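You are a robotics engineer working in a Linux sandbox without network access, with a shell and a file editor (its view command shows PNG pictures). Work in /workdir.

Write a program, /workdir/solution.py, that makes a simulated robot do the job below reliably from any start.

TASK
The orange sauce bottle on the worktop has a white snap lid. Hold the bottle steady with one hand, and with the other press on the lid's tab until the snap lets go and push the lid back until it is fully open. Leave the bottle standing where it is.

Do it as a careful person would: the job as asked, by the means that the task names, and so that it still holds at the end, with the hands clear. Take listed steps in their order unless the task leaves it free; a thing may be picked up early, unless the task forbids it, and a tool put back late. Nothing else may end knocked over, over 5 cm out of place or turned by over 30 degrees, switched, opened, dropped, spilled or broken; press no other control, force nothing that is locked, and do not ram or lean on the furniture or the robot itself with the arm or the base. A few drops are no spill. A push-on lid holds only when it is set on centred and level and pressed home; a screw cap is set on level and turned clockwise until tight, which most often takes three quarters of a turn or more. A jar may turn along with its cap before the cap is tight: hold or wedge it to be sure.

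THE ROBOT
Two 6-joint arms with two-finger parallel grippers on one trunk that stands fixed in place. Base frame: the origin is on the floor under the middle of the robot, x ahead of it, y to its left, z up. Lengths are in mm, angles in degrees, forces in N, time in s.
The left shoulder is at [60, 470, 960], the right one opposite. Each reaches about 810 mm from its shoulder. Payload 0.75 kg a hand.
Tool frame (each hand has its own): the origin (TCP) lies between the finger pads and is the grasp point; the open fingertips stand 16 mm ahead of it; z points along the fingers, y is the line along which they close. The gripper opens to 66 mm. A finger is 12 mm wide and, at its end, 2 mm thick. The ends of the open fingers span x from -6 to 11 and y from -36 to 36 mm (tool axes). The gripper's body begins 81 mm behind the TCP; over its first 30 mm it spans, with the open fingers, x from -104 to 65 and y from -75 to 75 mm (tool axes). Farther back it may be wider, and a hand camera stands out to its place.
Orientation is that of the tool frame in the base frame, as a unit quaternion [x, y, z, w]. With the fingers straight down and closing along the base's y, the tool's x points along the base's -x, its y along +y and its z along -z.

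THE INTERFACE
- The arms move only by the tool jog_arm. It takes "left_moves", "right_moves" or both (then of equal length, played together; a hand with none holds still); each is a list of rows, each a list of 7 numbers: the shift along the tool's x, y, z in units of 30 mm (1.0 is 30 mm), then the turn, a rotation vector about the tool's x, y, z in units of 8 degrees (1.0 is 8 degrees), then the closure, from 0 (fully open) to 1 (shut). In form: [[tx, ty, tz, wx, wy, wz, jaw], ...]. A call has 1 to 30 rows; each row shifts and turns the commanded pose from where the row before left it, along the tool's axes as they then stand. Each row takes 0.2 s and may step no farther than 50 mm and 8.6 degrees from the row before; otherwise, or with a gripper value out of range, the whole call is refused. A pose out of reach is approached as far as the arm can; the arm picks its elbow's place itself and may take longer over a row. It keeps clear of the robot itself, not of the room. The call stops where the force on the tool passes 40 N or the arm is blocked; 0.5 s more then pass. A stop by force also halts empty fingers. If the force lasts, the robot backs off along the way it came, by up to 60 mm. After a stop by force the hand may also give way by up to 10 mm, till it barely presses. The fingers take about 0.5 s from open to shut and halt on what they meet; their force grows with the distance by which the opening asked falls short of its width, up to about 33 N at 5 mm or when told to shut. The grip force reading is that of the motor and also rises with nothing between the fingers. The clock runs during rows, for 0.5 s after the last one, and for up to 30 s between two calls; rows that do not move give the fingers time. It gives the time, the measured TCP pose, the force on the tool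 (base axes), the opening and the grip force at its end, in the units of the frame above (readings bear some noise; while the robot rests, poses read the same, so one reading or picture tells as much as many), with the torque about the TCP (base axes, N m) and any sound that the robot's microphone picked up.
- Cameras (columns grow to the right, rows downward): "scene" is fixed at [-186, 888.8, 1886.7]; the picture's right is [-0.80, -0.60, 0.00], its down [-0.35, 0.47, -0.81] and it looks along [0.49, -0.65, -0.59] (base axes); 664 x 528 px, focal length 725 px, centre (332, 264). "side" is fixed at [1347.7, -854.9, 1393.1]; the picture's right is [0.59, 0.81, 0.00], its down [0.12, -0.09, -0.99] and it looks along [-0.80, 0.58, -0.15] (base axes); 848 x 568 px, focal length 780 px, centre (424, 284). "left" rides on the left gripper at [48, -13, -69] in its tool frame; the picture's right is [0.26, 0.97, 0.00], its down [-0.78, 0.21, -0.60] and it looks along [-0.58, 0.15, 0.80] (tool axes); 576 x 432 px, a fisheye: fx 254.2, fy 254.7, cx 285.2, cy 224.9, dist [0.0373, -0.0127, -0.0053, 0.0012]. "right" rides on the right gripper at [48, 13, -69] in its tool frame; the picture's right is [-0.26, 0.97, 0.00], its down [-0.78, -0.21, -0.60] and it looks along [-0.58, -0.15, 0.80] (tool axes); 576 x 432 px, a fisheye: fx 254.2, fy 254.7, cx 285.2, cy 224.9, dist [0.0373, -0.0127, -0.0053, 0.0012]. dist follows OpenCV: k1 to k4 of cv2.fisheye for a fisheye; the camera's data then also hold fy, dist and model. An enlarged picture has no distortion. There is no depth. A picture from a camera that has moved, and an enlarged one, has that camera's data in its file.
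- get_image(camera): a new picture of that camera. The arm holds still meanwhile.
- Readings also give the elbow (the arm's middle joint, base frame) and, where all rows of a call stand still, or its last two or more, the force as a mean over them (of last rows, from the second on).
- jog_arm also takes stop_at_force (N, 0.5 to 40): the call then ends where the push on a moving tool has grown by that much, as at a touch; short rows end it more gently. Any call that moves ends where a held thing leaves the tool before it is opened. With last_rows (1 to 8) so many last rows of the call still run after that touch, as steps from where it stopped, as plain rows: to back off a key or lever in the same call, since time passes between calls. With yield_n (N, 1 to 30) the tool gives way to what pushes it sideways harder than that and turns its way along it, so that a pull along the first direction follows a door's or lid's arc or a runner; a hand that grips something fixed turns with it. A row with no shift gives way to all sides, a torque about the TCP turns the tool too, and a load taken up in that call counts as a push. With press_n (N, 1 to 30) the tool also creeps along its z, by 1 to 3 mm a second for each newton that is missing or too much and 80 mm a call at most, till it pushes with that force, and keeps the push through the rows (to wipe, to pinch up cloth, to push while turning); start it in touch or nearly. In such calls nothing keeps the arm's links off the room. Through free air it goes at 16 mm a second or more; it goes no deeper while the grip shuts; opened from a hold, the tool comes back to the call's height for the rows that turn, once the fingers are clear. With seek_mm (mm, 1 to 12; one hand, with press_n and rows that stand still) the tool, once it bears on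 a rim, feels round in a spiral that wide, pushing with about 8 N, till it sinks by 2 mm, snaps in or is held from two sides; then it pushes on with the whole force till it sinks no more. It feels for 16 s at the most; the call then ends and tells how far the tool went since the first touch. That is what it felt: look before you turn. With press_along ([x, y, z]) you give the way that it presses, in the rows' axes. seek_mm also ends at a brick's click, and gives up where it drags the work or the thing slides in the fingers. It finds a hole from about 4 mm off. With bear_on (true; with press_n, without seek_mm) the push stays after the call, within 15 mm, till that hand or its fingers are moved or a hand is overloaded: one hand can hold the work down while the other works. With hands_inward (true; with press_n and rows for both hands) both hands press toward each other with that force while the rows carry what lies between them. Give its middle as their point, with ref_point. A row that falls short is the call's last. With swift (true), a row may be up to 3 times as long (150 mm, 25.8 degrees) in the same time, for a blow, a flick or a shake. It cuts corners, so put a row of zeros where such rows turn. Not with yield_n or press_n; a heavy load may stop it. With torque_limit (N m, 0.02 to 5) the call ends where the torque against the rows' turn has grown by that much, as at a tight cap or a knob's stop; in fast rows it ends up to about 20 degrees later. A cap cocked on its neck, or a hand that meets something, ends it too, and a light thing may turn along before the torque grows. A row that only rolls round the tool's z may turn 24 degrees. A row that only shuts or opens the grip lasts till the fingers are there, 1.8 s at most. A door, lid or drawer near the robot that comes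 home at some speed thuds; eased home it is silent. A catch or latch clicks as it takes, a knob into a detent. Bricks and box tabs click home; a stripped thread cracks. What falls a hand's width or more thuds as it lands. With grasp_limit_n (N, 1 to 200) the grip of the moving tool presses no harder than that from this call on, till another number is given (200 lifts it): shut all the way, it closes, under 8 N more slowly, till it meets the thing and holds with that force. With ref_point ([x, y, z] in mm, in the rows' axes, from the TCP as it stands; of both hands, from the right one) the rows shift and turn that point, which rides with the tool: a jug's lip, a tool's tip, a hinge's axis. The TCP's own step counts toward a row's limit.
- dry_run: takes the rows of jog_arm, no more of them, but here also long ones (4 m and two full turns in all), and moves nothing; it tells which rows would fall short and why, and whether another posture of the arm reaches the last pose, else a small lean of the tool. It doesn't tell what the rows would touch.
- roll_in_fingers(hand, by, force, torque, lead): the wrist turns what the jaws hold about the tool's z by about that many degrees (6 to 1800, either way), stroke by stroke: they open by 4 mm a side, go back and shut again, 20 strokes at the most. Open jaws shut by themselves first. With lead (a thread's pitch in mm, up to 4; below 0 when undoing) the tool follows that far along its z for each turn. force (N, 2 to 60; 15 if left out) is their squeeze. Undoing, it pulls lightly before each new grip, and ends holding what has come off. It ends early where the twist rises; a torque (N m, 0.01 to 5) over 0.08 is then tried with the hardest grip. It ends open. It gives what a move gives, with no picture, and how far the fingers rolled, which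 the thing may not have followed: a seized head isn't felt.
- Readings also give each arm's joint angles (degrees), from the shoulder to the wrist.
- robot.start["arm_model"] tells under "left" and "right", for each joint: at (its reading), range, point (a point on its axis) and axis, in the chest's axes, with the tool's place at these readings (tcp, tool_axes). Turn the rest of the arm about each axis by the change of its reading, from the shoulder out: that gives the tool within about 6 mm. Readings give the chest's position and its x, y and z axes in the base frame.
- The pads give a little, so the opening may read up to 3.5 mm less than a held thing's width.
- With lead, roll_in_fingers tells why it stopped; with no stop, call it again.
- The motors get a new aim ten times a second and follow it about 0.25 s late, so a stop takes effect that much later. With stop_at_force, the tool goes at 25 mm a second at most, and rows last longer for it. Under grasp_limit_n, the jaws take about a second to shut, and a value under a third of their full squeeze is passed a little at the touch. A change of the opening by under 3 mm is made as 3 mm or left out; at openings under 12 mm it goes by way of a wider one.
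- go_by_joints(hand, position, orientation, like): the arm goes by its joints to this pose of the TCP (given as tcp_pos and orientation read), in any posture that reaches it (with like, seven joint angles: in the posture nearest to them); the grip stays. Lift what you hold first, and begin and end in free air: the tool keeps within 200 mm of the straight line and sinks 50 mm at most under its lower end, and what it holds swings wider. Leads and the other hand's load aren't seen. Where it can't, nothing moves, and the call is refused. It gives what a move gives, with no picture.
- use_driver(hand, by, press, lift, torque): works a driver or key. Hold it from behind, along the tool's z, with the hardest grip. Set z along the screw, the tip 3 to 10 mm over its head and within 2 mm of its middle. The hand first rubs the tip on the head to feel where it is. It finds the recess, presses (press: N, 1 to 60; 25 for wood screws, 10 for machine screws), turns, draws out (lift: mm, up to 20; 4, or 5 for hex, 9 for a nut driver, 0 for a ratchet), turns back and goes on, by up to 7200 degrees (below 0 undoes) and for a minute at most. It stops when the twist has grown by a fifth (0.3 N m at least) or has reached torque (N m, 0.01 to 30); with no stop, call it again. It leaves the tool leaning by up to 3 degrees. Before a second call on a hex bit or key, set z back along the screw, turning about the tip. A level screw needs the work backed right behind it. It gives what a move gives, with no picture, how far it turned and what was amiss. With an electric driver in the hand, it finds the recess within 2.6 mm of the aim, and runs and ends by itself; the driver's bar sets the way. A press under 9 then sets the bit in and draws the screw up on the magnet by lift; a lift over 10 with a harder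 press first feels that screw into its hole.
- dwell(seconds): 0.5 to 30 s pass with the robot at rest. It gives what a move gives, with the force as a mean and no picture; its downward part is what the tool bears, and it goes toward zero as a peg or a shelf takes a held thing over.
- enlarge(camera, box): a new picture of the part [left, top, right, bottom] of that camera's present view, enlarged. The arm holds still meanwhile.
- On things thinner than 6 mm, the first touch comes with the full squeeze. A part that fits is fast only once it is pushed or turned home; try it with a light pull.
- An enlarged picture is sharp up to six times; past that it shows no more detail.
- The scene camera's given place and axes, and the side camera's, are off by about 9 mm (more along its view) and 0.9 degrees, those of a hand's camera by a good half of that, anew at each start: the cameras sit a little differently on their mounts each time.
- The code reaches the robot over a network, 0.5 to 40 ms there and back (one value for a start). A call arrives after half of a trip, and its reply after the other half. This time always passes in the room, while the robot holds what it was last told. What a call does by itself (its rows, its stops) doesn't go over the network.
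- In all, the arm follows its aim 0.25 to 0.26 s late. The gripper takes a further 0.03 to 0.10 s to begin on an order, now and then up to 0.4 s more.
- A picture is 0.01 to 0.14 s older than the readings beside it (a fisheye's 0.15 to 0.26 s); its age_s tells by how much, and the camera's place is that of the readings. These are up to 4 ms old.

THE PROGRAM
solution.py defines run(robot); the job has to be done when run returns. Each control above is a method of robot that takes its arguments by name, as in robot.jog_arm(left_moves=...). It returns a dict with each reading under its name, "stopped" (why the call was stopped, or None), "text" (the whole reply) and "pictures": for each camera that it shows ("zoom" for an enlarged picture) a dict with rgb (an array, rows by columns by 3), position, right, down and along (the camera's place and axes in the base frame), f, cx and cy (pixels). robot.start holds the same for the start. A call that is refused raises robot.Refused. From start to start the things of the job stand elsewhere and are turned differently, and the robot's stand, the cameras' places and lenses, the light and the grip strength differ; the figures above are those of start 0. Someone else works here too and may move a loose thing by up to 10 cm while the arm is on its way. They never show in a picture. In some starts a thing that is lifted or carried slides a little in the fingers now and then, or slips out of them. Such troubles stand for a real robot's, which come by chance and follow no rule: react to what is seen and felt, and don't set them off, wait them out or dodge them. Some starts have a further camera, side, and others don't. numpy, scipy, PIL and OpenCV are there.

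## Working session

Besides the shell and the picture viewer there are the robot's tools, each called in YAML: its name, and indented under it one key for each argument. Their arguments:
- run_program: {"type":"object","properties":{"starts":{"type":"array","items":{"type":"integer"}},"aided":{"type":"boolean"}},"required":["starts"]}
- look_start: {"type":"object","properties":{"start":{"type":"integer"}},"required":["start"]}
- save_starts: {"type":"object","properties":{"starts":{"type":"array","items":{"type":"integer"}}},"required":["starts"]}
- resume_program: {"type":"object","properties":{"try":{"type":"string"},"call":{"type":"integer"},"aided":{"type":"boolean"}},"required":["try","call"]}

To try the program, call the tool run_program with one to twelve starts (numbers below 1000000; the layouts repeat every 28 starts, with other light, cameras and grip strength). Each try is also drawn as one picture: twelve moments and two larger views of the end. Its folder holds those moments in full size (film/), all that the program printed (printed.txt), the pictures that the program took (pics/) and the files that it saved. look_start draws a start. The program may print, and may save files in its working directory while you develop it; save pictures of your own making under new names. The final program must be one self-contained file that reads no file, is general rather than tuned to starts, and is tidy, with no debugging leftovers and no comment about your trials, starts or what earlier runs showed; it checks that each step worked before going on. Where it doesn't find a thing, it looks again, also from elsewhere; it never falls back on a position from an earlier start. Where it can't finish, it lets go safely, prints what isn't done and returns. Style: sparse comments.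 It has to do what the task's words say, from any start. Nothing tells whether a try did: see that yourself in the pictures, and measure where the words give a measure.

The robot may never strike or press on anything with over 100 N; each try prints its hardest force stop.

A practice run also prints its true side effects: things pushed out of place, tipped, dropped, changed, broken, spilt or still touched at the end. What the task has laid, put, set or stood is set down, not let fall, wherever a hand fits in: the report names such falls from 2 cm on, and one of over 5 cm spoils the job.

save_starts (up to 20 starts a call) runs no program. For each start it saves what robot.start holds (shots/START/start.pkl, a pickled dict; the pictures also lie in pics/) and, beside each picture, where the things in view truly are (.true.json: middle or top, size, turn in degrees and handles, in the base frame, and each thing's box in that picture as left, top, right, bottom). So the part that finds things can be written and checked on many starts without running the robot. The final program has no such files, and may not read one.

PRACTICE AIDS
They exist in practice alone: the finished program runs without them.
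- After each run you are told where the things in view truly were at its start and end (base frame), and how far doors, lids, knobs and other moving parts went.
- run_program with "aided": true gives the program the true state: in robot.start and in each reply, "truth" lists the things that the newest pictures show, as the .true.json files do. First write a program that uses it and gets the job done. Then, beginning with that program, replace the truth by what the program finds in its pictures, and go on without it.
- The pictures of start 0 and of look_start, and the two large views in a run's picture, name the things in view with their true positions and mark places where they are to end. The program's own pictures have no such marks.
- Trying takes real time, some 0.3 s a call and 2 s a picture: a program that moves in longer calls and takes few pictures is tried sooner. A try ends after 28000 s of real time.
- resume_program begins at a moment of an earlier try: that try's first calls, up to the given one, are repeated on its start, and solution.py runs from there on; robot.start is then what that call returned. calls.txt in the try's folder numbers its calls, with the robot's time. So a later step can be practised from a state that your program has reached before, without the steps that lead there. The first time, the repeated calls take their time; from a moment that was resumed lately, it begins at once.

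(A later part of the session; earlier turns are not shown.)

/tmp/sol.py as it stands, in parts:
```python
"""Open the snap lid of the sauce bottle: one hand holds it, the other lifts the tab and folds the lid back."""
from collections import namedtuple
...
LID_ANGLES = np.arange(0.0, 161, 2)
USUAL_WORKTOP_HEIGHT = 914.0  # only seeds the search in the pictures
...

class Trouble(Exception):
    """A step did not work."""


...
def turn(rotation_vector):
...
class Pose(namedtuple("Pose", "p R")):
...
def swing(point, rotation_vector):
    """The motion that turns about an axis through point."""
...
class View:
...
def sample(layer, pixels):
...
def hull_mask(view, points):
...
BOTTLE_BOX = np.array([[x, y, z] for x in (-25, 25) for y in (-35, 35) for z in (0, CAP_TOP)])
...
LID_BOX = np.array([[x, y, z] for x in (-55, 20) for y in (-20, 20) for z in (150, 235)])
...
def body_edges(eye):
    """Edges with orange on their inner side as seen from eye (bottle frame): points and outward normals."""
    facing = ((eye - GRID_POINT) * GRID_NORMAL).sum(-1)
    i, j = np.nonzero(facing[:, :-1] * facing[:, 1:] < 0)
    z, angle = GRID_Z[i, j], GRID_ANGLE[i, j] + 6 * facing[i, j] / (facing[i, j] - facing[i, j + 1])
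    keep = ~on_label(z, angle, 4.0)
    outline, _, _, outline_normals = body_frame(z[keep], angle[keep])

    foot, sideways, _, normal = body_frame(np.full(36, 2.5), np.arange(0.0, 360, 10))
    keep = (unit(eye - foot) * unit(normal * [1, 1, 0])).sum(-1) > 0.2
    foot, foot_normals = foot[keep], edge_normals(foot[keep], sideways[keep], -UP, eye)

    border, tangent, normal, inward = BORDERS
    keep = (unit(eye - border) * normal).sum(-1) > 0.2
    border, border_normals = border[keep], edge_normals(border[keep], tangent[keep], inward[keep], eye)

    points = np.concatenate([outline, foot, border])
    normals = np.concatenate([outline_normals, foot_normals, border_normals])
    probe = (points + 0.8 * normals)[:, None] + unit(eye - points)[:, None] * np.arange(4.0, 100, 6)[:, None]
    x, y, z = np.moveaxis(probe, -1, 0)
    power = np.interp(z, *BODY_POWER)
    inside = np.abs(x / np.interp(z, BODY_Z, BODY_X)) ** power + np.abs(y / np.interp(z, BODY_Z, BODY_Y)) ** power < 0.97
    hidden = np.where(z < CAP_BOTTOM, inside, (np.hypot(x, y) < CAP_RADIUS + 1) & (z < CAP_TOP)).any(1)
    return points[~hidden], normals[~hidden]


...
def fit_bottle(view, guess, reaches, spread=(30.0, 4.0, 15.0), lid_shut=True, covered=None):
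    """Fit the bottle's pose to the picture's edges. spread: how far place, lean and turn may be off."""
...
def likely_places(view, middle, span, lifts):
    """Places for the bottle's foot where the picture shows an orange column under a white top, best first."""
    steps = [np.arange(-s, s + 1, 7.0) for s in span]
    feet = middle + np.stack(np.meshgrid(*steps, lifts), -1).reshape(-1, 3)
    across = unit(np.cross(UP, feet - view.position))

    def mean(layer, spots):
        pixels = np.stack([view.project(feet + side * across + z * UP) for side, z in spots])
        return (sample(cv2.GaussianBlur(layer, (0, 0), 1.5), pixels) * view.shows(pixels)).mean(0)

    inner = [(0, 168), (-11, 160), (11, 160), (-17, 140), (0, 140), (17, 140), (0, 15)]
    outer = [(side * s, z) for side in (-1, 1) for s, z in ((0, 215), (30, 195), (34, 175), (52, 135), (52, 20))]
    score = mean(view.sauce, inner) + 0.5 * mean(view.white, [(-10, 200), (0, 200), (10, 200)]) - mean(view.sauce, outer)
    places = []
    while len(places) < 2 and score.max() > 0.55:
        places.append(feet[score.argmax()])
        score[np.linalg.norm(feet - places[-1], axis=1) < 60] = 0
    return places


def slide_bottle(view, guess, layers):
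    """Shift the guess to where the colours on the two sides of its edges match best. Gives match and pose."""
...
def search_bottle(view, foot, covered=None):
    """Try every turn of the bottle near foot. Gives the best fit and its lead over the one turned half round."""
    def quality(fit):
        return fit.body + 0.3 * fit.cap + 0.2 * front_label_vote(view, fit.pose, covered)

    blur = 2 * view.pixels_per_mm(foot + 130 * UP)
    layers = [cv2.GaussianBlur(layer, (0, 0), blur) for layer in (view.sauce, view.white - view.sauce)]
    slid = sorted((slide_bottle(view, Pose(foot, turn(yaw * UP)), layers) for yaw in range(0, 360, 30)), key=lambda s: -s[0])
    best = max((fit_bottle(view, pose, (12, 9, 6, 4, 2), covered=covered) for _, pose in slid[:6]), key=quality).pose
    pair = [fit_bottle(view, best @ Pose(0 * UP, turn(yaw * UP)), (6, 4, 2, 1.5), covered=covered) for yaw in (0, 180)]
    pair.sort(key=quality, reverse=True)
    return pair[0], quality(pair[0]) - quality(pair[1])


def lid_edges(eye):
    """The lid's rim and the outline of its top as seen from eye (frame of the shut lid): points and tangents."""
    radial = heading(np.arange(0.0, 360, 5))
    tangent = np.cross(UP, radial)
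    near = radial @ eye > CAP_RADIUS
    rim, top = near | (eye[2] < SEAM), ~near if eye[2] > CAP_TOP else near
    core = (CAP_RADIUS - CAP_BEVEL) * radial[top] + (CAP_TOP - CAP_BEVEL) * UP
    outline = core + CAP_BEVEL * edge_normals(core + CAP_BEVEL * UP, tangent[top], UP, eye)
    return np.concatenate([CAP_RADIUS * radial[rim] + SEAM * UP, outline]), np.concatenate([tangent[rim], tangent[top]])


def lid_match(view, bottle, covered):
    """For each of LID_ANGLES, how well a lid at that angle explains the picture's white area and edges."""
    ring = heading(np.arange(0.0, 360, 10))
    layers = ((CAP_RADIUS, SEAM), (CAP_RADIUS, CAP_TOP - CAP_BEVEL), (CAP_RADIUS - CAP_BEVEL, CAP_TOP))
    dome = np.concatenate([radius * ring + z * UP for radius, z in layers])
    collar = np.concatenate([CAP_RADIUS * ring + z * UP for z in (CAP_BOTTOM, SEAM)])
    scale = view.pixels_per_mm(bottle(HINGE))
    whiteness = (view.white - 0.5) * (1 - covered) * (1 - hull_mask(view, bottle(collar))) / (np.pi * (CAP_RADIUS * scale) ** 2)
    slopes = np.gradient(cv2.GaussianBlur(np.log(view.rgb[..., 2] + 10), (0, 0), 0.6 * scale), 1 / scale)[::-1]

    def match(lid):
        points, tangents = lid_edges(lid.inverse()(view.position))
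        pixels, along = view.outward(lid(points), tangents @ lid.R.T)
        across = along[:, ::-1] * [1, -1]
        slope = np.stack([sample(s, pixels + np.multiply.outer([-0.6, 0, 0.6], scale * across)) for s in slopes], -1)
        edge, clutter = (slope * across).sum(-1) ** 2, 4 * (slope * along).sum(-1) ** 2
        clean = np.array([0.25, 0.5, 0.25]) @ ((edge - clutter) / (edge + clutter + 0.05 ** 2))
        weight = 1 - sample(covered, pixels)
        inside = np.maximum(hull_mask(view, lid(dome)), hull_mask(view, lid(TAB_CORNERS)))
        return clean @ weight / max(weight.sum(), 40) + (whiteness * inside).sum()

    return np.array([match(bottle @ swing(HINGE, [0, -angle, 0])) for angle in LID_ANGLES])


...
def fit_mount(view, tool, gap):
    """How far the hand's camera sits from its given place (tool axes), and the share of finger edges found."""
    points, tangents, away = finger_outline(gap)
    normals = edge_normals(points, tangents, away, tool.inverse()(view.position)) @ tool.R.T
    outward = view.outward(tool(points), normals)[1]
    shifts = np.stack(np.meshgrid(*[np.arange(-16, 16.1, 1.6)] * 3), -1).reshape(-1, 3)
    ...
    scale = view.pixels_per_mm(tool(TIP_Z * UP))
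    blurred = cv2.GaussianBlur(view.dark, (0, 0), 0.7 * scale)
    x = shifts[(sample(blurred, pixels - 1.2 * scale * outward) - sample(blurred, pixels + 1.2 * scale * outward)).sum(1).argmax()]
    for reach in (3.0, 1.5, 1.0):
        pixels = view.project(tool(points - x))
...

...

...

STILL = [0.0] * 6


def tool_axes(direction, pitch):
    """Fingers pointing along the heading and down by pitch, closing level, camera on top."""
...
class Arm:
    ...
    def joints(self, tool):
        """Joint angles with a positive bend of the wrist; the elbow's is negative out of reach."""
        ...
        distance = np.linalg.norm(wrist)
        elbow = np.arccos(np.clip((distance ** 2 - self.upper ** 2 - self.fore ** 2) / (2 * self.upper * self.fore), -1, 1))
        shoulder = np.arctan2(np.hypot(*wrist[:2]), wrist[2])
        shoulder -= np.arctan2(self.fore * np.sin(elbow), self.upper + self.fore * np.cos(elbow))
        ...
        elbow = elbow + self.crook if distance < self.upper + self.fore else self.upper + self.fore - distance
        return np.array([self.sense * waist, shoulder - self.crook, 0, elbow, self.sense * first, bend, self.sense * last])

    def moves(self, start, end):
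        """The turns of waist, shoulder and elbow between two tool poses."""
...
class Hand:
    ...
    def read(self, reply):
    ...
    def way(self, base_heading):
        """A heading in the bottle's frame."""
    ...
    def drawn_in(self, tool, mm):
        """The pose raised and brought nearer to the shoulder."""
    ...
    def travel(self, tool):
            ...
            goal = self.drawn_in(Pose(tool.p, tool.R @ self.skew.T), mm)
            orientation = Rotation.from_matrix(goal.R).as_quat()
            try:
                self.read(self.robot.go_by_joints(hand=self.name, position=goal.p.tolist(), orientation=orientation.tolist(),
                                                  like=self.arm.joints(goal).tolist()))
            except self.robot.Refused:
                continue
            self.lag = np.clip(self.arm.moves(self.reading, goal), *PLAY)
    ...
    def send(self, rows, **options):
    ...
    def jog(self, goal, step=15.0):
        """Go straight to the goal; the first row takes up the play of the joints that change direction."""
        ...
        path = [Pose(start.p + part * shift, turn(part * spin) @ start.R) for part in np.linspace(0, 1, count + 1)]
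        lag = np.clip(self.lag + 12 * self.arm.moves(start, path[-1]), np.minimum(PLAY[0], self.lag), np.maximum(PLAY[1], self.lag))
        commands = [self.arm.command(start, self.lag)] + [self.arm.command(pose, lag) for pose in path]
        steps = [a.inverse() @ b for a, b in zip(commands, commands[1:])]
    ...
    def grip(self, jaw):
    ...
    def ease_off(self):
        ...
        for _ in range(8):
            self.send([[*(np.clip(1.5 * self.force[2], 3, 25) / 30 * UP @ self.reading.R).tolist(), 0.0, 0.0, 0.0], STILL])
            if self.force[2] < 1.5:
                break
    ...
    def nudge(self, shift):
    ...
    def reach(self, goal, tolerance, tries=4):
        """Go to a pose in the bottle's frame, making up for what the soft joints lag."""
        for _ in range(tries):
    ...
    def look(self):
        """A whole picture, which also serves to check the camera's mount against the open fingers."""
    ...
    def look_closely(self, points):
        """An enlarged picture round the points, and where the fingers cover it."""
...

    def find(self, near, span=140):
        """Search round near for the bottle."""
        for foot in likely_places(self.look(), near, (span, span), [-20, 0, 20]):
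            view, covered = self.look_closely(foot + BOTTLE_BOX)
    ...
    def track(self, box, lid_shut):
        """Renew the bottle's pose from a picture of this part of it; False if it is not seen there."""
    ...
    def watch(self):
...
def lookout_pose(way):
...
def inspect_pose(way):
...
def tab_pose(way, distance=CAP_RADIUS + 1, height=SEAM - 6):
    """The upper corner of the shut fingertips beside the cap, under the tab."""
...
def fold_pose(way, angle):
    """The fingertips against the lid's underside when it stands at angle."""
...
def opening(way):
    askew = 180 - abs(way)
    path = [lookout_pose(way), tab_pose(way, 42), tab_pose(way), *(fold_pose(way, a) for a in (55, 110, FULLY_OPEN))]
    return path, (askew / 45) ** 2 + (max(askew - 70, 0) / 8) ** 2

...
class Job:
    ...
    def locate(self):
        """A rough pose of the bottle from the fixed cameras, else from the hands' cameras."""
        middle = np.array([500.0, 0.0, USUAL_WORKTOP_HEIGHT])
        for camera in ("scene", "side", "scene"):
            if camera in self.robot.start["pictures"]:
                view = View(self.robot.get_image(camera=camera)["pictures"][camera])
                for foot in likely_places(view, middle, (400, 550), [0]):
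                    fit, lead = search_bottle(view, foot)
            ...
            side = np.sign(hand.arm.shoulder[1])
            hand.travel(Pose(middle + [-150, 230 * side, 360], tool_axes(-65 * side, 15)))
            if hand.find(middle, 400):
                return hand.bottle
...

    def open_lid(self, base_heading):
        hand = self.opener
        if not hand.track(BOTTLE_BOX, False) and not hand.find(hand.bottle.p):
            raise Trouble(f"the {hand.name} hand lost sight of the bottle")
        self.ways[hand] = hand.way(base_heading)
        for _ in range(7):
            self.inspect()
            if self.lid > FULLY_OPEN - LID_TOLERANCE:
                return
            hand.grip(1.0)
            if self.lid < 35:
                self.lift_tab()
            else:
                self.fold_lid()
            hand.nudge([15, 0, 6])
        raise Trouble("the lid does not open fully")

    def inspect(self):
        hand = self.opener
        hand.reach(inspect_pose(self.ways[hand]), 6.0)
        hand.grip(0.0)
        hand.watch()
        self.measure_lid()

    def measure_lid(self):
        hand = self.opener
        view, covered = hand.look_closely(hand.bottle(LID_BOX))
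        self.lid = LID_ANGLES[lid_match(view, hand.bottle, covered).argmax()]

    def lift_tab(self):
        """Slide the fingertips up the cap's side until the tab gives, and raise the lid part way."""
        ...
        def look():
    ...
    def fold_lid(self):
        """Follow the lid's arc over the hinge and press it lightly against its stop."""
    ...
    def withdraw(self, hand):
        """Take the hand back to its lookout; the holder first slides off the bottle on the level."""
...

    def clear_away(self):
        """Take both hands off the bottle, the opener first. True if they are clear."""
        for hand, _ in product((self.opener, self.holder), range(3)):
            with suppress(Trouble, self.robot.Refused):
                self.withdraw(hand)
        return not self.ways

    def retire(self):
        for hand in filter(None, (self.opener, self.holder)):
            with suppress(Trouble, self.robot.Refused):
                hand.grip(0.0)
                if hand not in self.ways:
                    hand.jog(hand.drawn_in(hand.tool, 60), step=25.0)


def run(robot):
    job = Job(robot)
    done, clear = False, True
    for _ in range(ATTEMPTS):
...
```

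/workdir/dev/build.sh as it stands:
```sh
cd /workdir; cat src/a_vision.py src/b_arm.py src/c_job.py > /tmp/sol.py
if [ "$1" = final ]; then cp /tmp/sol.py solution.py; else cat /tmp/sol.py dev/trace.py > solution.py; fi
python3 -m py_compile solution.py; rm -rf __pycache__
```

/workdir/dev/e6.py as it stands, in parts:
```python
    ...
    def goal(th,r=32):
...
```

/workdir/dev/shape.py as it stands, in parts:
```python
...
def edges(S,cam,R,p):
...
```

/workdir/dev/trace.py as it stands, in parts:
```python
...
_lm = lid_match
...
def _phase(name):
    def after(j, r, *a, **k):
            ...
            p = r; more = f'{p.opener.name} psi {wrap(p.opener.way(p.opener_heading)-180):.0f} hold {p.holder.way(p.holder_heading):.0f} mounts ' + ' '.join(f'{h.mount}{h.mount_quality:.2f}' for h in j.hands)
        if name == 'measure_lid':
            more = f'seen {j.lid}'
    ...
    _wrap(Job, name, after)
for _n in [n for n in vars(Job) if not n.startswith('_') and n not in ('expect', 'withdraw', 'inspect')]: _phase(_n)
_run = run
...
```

```bash
cd /workdir && python3 - <<'EOF'
p='src/a_vision.py'; s=open(p).read()
a=s.index('"""Open the snap'); b=s.index("class Trouble")
s='''"""Open the sauce bottle's snap lid: one hand holds the bottle, the other lifts the tab and folds the lid back."""
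from collections import namedtuple
from contextlib import suppress
from itertools import product

import cv2
import numpy as np
from scipy.ndimage import map_coordinates
from scipy.spatial.transform import Rotation

UP = np.array([0.0, 0.0, 1.0])

# Bottle frame (mm): origin under the middle of the foot, z up, x toward the tab.
BODY_Z = [0, 3, 8, 20, 35, 50, 65, 80, 95, 110, 122, 130, 138, 146, 155, 165, 173, 178, 183]
BODY_X = [17.7, 23.3, 25.8, 25.4, 25.4, 24.8, 23.6, 23.1, 24.6, 25.4,
          25.7, 25.3, 23.5, 20.6, 19.6, 19.6, 18.2, 16.8, 16.8]
BODY_Y = [33.1, 38.0, 40.4, 40.4, 40.4, 40.2, 37.4, 37.1, 39.6, 40.5,
          40.4, 39.8, 37.2, 32.5, 27.9, 22.6, 18.3, 16.8, 16.8]
BODY_POWER = ([0, 60, 125, 150, 183], [2.5, 2.7, 2.6, 2.65, 1.85])
LABELS = [(0.0, 65.7, 26.8, 113.0), (180.0, 56.0, 31.0, 100.0)]  # middle and half angle, bottom, top
CAP_RADIUS, CAP_BOTTOM, SEAM, CAP_TOP, CAP_BEVEL = 20.0, 182.3, 195.6, 206.7, 3.2
HINGE = np.array([-20.0, 0.0, 197.5])
TAB_CORNERS = np.array(list(product((18.0, 24.5), (-7.0, 7.0), (197.0, 200.5))))
FULLY_OPEN, LID_TOLERANCE = 150.0, 9.0

# Finger wedge in the tool frame: its end, and how it grows per mm behind the end.
TIP_Z, TIP_TOP, TIP_BOTTOM, TIP_INNER, TIP_OUTER = 16.7, 8.1, -2.0, 0.8, 1.2
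TOP_SLOPE, BOTTOM_SLOPE, SIDE_SLOPE = 0.22, 0.18, 0.39
TIP_MIDDLE = (TIP_TOP + TIP_BOTTOM) / 2

# Degrees by which waist, shoulder and elbow trail their command when they turn backward and forward.
PLAY = np.array([[-0.15, -2.25, -0.8], [0.12, -0.35, -0.05]])
STILL = [0.0] * 6

WORKTOP_MIDDLE, WORKTOP_SPAN = np.array([500.0, 0.0, 914.0]), (400, 550)  # the region that is searched
HOLD_HEIGHT, FOLD_PITCH = 163.0, 5.0
HOLD_DOWN_FORCE, MOST_LIFT_FORCE, STOP_FORCE = 18.0, 28.0, 8.0
ATTEMPTS = 4


'''+s[b:]
s=s.replace('''def lid_match(view, bottle, covered):
    """For each of LID_ANGLES, how well a lid at that angle explains the picture's white area and edges."""
''','''def lid_match(view, bottle, covered, angles):
    """How well a lid at each of the angles explains the picture's edges and white area."""
''')
s=s.replace('''    whiteness = (view.white - 0.5) * (1 - covered) * (1 - hull_mask(view, bottle(collar))) / (np.pi * (CAP_RADIUS * scale) ** 2)
''','''    whiteness = (view.white - 0.5) * (1 - covered) * (1 - hull_mask(view, bottle(collar)))
    lid_area = np.pi * (CAP_RADIUS * scale) ** 2
''')
s=s.replace("+ (whiteness * inside).sum()\n","+ 0.5 * (whiteness * inside).sum() / lid_area\n")
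s=s.replace('''    return np.array([match(bottle @ swing(HINGE, [0, -angle, 0])) for angle in LID_ANGLES])
''','''    return np.array([match(bottle @ swing(HINGE, [0, -angle, 0])) for angle in angles])


def lid_angle(view, bottle, covered):
    """The lid's angle in the picture. Only a clear match counts for a lid that lies back, as glare is white too."""
    angles = np.arange(0.0, FULLY_OPEN + 11, 2)
    match = lid_match(view, bottle, covered, angles)
    return angles[np.where((angles < 100) | (match > 0.55), match, -np.inf).argmax()]
''')
s=s.replace('''    inside = np.abs(x / np.interp(z, BODY_Z, BODY_X)) ** power + np.abs(y / np.interp(z, BODY_Z, BODY_Y)) ** power < 0.97
    hidden = np.where(z < CAP_BOTTOM, inside, (np.hypot''','''    spread = np.abs(x / np.interp(z, BODY_Z, BODY_X)) ** power + np.abs(y / np.interp(z, BODY_Z, BODY_Y)) ** power
    hidden = np.where(z < CAP_BOTTOM, spread < 0.97, (np.hypot''')
s=s.replace('''    score = mean(view.sauce, inner) + 0.5 * mean(view.white, [(-10, 200), (0, 200), (10, 200)]) - mean(view.sauce, outer)
''','''    top = [(-10, 200), (0, 200), (10, 200)]
    score = mean(view.sauce, inner) + 0.5 * mean(view.white, top) - mean(view.sauce, outer)
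''')
s=s.replace('''    slid = sorted((slide_bottle(view, Pose(foot, turn(yaw * UP)), layers) for yaw in range(0, 360, 30)), key=lambda s: -s[0])
    best = max((fit_bottle(view, pose, (12, 9, 6, 4, 2), covered=covered) for _, pose in slid[:6]), key=quality).pose
    pair = [fit_bottle(view, best @ Pose(0 * UP, turn(yaw * UP)), (6, 4, 2, 1.5), covered=covered) for yaw in (0, 180)]
''','''    slid = [slide_bottle(view, Pose(foot, turn(yaw * UP)), layers) for yaw in range(0, 360, 30)]
    slid.sort(key=lambda match_and_pose: -match_and_pose[0])
    best = max((fit_bottle(view, pose, (12, 9, 6, 4, 2), covered=covered) for _, pose in slid[:6]), key=quality).pose
    pair = [fit_bottle(view, best @ swing(UP, yaw * UP), (6, 4, 2, 1.5), covered=covered) for yaw in (0, 180)]
''')
s=s.replace('''    return np.concatenate([CAP_RADIUS * radial[rim] + SEAM * UP, outline]), np.concatenate([tangent[rim], tangent[top]])
''','''    return np.vstack([CAP_RADIUS * radial[rim] + SEAM * UP, outline]), np.vstack([tangent[rim], tangent[top]])
''')
s=s.replace('''    x = shifts[(sample(blurred, pixels - 1.2 * scale * outward) - sample(blurred, pixels + 1.2 * scale * outward)).sum(1).argmax()]
''','''    contrast = sample(blurred, pixels - 1.2 * scale * outward) - sample(blurred, pixels + 1.2 * scale * outward)
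    x = shifts[contrast.sum(1).argmax()]
''')
open(p,'w').write(s)

p='src/b_arm.py'; s=open(p).read()
s=s.replace("STILL = [0.0] * 6\n\n\n","").replace("STILL = [0.0] * 6\n\n","")
s=s.replace('''        elbow = np.arccos(np.clip((distance ** 2 - self.upper ** 2 - self.fore ** 2) / (2 * self.upper * self.fore), -1, 1))
''','''        cosine = (distance ** 2 - self.upper ** 2 - self.fore ** 2) / (2 * self.upper * self.fore)
        elbow = np.arccos(np.clip(cosine, -1, 1))
''')
s=s.replace('''        return np.array([self.sense * waist, shoulder - self.crook, 0, elbow, self.sense * first, bend, self.sense * last])
''','''        waist, first, last = self.sense * np.array([waist, first, last])
        return np.array([waist, shoulder - self.crook, 0, elbow, first, bend, last])
''')
s=s.replace('''                self.read(self.robot.go_by_joints(hand=self.name, position=goal.p.tolist(), orientation=orientation.tolist(),
                                                  like=self.arm.joints(goal).tolist()))
''','''                self.read(self.robot.go_by_joints(hand=self.name, position=goal.p.tolist(),
                                                  orientation=Rotation.from_matrix(goal.R).as_quat().tolist(),
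                                                  like=self.arm.joints(goal).tolist()))
''').replace("            orientation = Rotation.from_matrix(goal.R).as_quat()\n","")
s=s.replace('''        lag = np.clip(self.lag + 12 * self.arm.moves(start, path[-1]), np.minimum(PLAY[0], self.lag), np.maximum(PLAY[1], self.lag))
''','''        bounds = np.minimum(PLAY[0], self.lag), np.maximum(PLAY[1], self.lag)
        lag = np.clip(self.lag + 12 * self.arm.moves(start, path[-1]), *bounds)
''')
s=s.replace('''            self.send([[*(np.clip(1.5 * self.force[2], 3, 25) / 30 * UP @ self.reading.R).tolist(), 0.0, 0.0, 0.0], STILL])
''','''            rise = np.clip(1.5 * self.force[2], 3, 25) * UP @ self.reading.R
            self.send([np.r_[rise / 30, 0, 0, 0].tolist(), STILL])
''')
s=s.replace('''        """Go to a pose in the bottle's frame, making up for what the soft joints lag."""''','''        """Go to a pose in the bottle's frame."""''')
s=s.replace('''    def find(self, near, span=140):
        """Search round near for the bottle."""
        for foot in likely_places(self.look(), near, (span, span), [-20, 0, 20]):''','''    def find(self, near, span=(140, 140)):
        """Search round near for the bottle."""
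        for foot in likely_places(self.look(), near, span, [-20, 0, 20]):''')
open(p,'w').write(s)

p='src/c_job.py'; s=open(p).read()
s=s.replace('''    path = [lookout_pose(way), tab_pose(way, 42), tab_pose(way), *(fold_pose(way, a) for a in (55, 110, FULLY_OPEN))]
''','''    path = [lookout_pose(way), tab_pose(way, 42), tab_pose(way)] + [fold_pose(way, a) for a in (55, 110, FULLY_OPEN)]
''')
s=s.replace('''        middle = np.array([500.0, 0.0, USUAL_WORKTOP_HEIGHT])
''','')
s=s.replace("likely_places(view, middle, (400, 550), [0])","likely_places(view, WORKTOP_MIDDLE, WORKTOP_SPAN, [0])")
s=s.replace("Pose(middle + [-150, 230 * side, 360]","Pose(WORKTOP_MIDDLE + [-150, 230 * side, 360]")
s=s.replace("hand.find(middle, 400)","hand.find(WORKTOP_MIDDLE, WORKTOP_SPAN)")
a=s.index("    def open_lid"); b=s.index("    def lift_tab")
s=s[:a]+'''    def open_lid(self, base_heading):
        hand = self.opener
        if not hand.track(BOTTLE_BOX, False) and not hand.find(hand.bottle.p):
            raise Trouble(f"the {hand.name} hand lost sight of the bottle")
        self.ways[hand] = hand.way(base_heading)
        for _ in range(7):
            if self.inspect():
                return
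            hand.grip(1.0)
            if self.lid < 35:
                self.lift_tab()
            else:
                self.fold_lid()
            hand.nudge([15, 0, 6])
        raise Trouble("the lid does not open fully")

    def inspect(self):
        """Measure the lid's angle through the open fingers. True if it is fully open."""
        hand = self.opener
        hand.reach(inspect_pose(self.ways[hand]), 6.0)
        hand.grip(0.0)
        hand.watch()
        view, covered = hand.look_closely(hand.bottle(LID_BOX))
        self.lid = lid_angle(view, hand.bottle, covered)
        return self.lid > FULLY_OPEN - LID_TOLERANCE

'''+s[b:]
s=s.replace('''        self.inspect()
        if self.lid <= FULLY_OPEN - LID_TOLERANCE:
''','''        if not self.inspect():
''')
a=s.index("    def clear_away")
s=s[:a]+'''    def clear_away(self):
        """Take both hands off the bottle, the opener first. True if they are clear."""
        for hand in (self.opener, self.holder):
            for _ in range(3):
                with suppress(Trouble, self.robot.Refused):
                    self.withdraw(hand)
        return not self.ways

    def retire(self):
        """Open both hands and draw in those that are clear."""
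        for hand in filter(None, (self.opener, self.holder)):
            with suppress(Trouble, self.robot.Refused):
                hand.grip(0.0)
                if hand not in self.ways:
                    hand.jog(hand.drawn_in(hand.tool, 60), step=25.0)


'''+s[s.index("def run(robot)"):]
open(p,'w').write(s)

p='dev/trace.py'; s=open(p).read()
s=s.replace('''def lid_match(view, bottle, covered):
    m = _lm(view, bottle, covered)
''','''def lid_match(view, bottle, covered, LID_ANGLES):
    m = _lm(view, bottle, covered, LID_ANGLES)
''').replace("'measure_lid'","'inspect'").replace("('expect', 'withdraw', 'inspect')","('expect', 'withdraw')")
open(p,'w').write(s)
EOF
sh dev/build.sh; awk 'length>120{print FILENAME": "FNR": "length}' /tmp/sol.py; wc /tmp/sol.py; python3 -m pyflakes /tmp/sol.py 2>&1 | head; sed -n '/^def upright/,/^class Arm/p;/^# -* arms/,+4p' /tmp/sol.py; cat src/c_job.py
```

```text
  979  5460 45451 /tmp/sol.py
python3.13: No module named pyflakes
# ---------------------------------------------------------------- arms

def tool_axes(direction, pitch):
    """Fingers pointing along the heading and down by pitch, closing level, camera on top."""
    forward = heading(direction) * np.cos(np.radians(pitch)) - UP * np.sin(np.radians(pitch))
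def upright(pose):
    return Pose(pose(SEAM * UP) - SEAM * UP, turn(azimuth(pose.R[:, 0]) * UP))


class Arm:


# ---------------------------------------------------------------- tool poses in the bottle's frame

def hand_pose(point, way, pitch, on_tool):
    axes = tool_axes(way, pitch)
    return Pose(np.asarray(point, float) - axes @ on_tool, axes)


def lookout_pose(way):
    return hand_pose((CAP_TOP + 70) * UP, way, 0, [0, 0, 100])


def hold_pose(way):
    return hand_pose(HOLD_HEIGHT * UP, way, 0, [TIP_MIDDLE, 0, 4])


def inspect_pose(way):
    return hand_pose((SEAM + 20) * UP, way, FOLD_PITCH, [TIP_MIDDLE, 0, TIP_Z + 62])


def tab_pose(way, distance=CAP_RADIUS + 1, height=SEAM - 6):
    """The upper corner of the shut fingertips beside the cap, under the tab."""
    return hand_pose([distance, 2 * heading(way)[1], height], way, 0, [TIP_TOP, 0, TIP_Z])


def fold_pose(way, angle):
    """The fingertips against the lid's underside when it stands at angle."""
    radius = np.interp(angle, [30, 70, 110, 150], [38, 29, 29, 33])
    point = HINGE + turn([0, -angle, 0]) @ [radius, 4 * heading(way)[1], -5]
    return hand_pose(point, way, FOLD_PITCH, [TIP_MIDDLE, 0, TIP_Z])


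# ---------------------------------------------------------------- sharing out the work

Plan = namedtuple("Plan", "opener opener_heading holder holder_heading")


def holding(way):
    behind_hinge = max(35 - abs(way), 0)
    return [lookout_pose(way), hold_pose(way).backed(65), hold_pose(way)], (behind_hinge / 22) ** 2


def opening(way):
    askew = 180 - abs(way)
    path = [lookout_pose(way), tab_pose(way, 42), tab_pose(way)] + [fold_pose(way, a) for a in (55, 110, FULLY_OPEN)]
    return path, (askew / 45) ** 2 + (max(askew - 70, 0) / 8) ** 2


def rate_headings(hand, role):
    """The cost of each heading (base frame) from which the hand could play the role."""
    straight = azimuth(hand.bottle.p - hand.arm.shoulder)
    costs = {}
    for h in range(-180, 180, 4):
        if abs(h - straight) < 85:
            path, cost = role(hand.way(h))
            costs[h] = cost + hand.arm.strain([hand.bottle @ pose for pose in path]) + ((h - straight) / 55) ** 2
    return costs


def rate_plans(hands):
    costs = {}
    for opener, holder in (hands, hands[::-1]):
        opens, holds = rate_headings(opener, opening), rate_headings(holder, holding)
        for a, b in product(opens, holds):
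            crowding = max(115 - abs(wrap(a - b)), 0)
            costs[Plan(opener, a, holder, b)] = opens[a] + holds[b] + (crowding / 15) ** 2
    return costs


# ---------------------------------------------------------------- the job

class Job:
    def __init__(self, robot):
        self.robot = robot
        self.hands = Hand(robot, "left"), Hand(robot, "right")
        self.opener = self.holder = None
        self.ways = {}  # the hands that are down at the bottle, with their headings in its frame
        self.lid = 0.0

    def locate(self):
        """A rough pose of the bottle from the fixed cameras, else from the hands' cameras."""
        for camera in ("scene", "side", "scene"):
            if camera in self.robot.start["pictures"]:
                view = View(self.robot.get_image(camera=camera)["pictures"][camera])
                for foot in likely_places(view, WORKTOP_MIDDLE, WORKTOP_SPAN, [0]):
                    fit, lead = search_bottle(view, foot)
                    if fit.body > 0.45 and lead > 0.15:
                        return fit.pose
        for hand in self.hands:
            side = np.sign(hand.arm.shoulder[1])
            hand.travel(Pose(WORKTOP_MIDDLE + [-150, 230 * side, 360], tool_axes(-65 * side, 15)))
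            if hand.find(WORKTOP_MIDDLE, WORKTOP_SPAN):
                return hand.bottle
        raise Trouble("the bottle was not found")

    def expect(self, bottle):
        for hand in self.hands:
            hand.bottle = upright(bottle)

    def take_position(self):
        """Bring both hands to where they look down on the bottle, by a plan that suits what they see."""
        if self.hands[0].bottle is None:
            self.expect(self.locate())
        plan = None
        for _ in range(6):
            costs = rate_plans(self.hands)
            best = min(costs, key=costs.get)
            if costs.get(plan, np.inf) < costs[best] + 1.5:
                self.opener, self.holder = plan.opener, plan.holder
                return plan
            plan = best
            for hand, h in ((plan.opener, plan.opener_heading), (plan.holder, plan.holder_heading)):
                expected = hand.bottle
                hand.travel(expected @ lookout_pose(hand.way(h)))
                found = hand.find(expected.p)
                if not found or np.linalg.norm(hand.bottle.p - expected.p) > 60:
                    self.expect(hand.bottle if found else self.locate())
                    plan = None
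                    break
        raise Trouble("the hands do not see the bottle where it was expected")

    def take_hold(self, base_heading):
        """Grip the bottle's shoulder and press it down on the worktop."""
        hand = self.holder
        self.ways[hand] = hand.way(base_heading)
        hold = hold_pose(self.ways[hand])
        hand.servo(hold.backed(85).shifted(55 * UP), 15.0, hand.watch)
        hand.servo(hold.backed(65).shifted(4 * UP), 8.0, hand.watch)
        hand.servo(hold.backed(35).shifted(4 * UP), [3.0, 3.0, 5.0], hand.watch)
        hand.reach(hold.backed(17).shifted(2 * UP), 3.0, tries=1)
        hand.servo(hold, [2.5, 2.5, 3.0], hand.watch)
        hand.grip(1.0)
        if not 30 < hand.gap < 61:
            raise Trouble("the fingers did not close on the bottle's shoulder")
        hand.bear_down(HOLD_DOWN_FORCE)
        hand.watch()
        if not hand.is_at(hold, [9.0, 9.0, 16.0]):
            raise Trouble("the bottle does not sit between the fingers")

    def open_lid(self, base_heading):
        hand = self.opener
        if not hand.track(BOTTLE_BOX, False) and not hand.find(hand.bottle.p):
            raise Trouble(f"the {hand.name} hand lost sight of the bottle")
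        self.ways[hand] = hand.way(base_heading)
        for _ in range(7):
            if self.inspect():
                return
            hand.grip(1.0)
            if self.lid < 35:
                self.lift_tab()
            else:
                self.fold_lid()
            hand.nudge([15, 0, 6])
        raise Trouble("the lid does not open fully")

    def inspect(self):
        """Measure the lid's angle through the open fingers. True if it is fully open."""
        hand = self.opener
        hand.reach(inspect_pose(self.ways[hand]), 6.0)
        hand.grip(0.0)
        hand.watch()
        view, covered = hand.look_closely(hand.bottle(LID_BOX))
        self.lid = lid_angle(view, hand.bottle, covered)
        return self.lid > FULLY_OPEN - LID_TOLERANCE

    def lift_tab(self):
        """Slide the fingertips up the cap's side until the tab gives, and raise the lid part way."""
        hand = self.opener
        way = self.ways[hand]

        def look():
            hand.track(CAP_BOX, self.lid < 6)

        hand.servo(tab_pose(way, 42), 5.0, look)
        hand.servo(tab_pose(way, 28), [2.5, 3.0, 3.0], look)
        hand.servo(tab_pose(way), [1.2, 3.0, 3.5], look)
        for _ in range(14):
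            x, y, z = hand.tip
            if z > CAP_TOP - 3 or hand.force[2] < -MOST_LIFT_FORCE:
                break
            hand.nudge([np.clip(CAP_RADIUS + 0.7 - x, -2, 0), np.clip(y, -3, 3) - y, 6])
            if hand.tip[2] < SEAM + 1:
                look()
        z = hand.tip[2]
        if z > CAP_TOP + 6:  # the hand sprang up as the snap let go: get under the lid again
            hand.nudge([5, 0, 0])
            hand.reach(tab_pose(way, CAP_RADIUS + 2.5, min(z - 8, CAP_TOP + 2)), 2.5, tries=3)
        if hand.tip[2] > CAP_TOP - 3:
            for angle in (30, 44, 58):
                hand.reach(fold_pose(way, angle), 4.0, tries=2)

    def fold_lid(self):
        """Follow the lid's arc over the hinge and press it lightly against its stop."""
        hand = self.opener
        way = self.ways[hand]
        first = np.clip(self.lid - 15, 35, 120)
        hand.reach(fold_pose(way, first).shifted([18, 0, 0]), 4.0)
        for angle in np.linspace(first, FULLY_OPEN, int((FULLY_OPEN - first) / 16) + 2):
            hand.reach(fold_pose(way, angle), 5.0, tries=2)
        for _ in range(4):
            hand.nudge([-1, 0, -5])
            if hand.force[2] > STOP_FORCE:
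                break

    def withdraw(self, hand):
        """Take the hand back to its lookout; the holder first slides off the bottle on the level."""
        if hand not in self.ways:
            return
        way = self.ways[hand]
        if hand is self.holder:
            if hand.jaw:
                hand.ease_off()
            hand.grip(0.0)
            hold = hold_pose(way).shifted(5 * UP)
            for distance in (12, 30, 60):
                if hold.inverse()(hand.pose.p)[2] > -distance:
                    hand.reach(hold.backed(distance), 5.0, tries=2)
        elif hand.jaw:
            hand.nudge([15, 0, 0])
            hand.reach(inspect_pose(way), 10.0, tries=2)
        hand.reach(lookout_pose(way), 15.0)
        hand.grip(0.0)
        del self.ways[hand]

    def attempt(self):
        plan = self.take_position()
        self.take_hold(plan.holder_heading)
        self.open_lid(plan.opener_heading)
        self.withdraw(self.holder)
        if not self.inspect():
            raise Trouble("the lid did not stay fully open")

    def clear_away(self):
        """Take both hands off the bottle, the opener first. True if they are clear."""
        for hand in (self.opener, self.holder):
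            for _ in range(3):
                with suppress(Trouble, self.robot.Refused):
                    self.withdraw(hand)
        return not self.ways

    def retire(self):
        """Open both hands and draw in those that are clear."""
        for hand in filter(None, (self.opener, self.holder)):
            with suppress(Trouble, self.robot.Refused):
                hand.grip(0.0)
                if hand not in self.ways:
                    hand.jog(hand.drawn_in(hand.tool, 60), step=25.0)


def run(robot):
    job = Job(robot)
    done, clear = False, True
    for _ in range(ATTEMPTS):
        try:
            job.attempt()
            done = True
        except (Trouble, robot.Refused) as trouble:
            print(f"Attempt given up: {trouble}.")
        clear = job.clear_away()
        if done or not clear:
            break
    job.retire()
    if done:
        print(f"The bottle stands and its lid is fully open (seen at {job.lid:.0f} degrees).")
    else:
        print("NOT DONE: the lid is not confirmed to be fully open.")
    if not clear:
        print("NOT DONE: a hand could not be taken clear of the bottle.")
```

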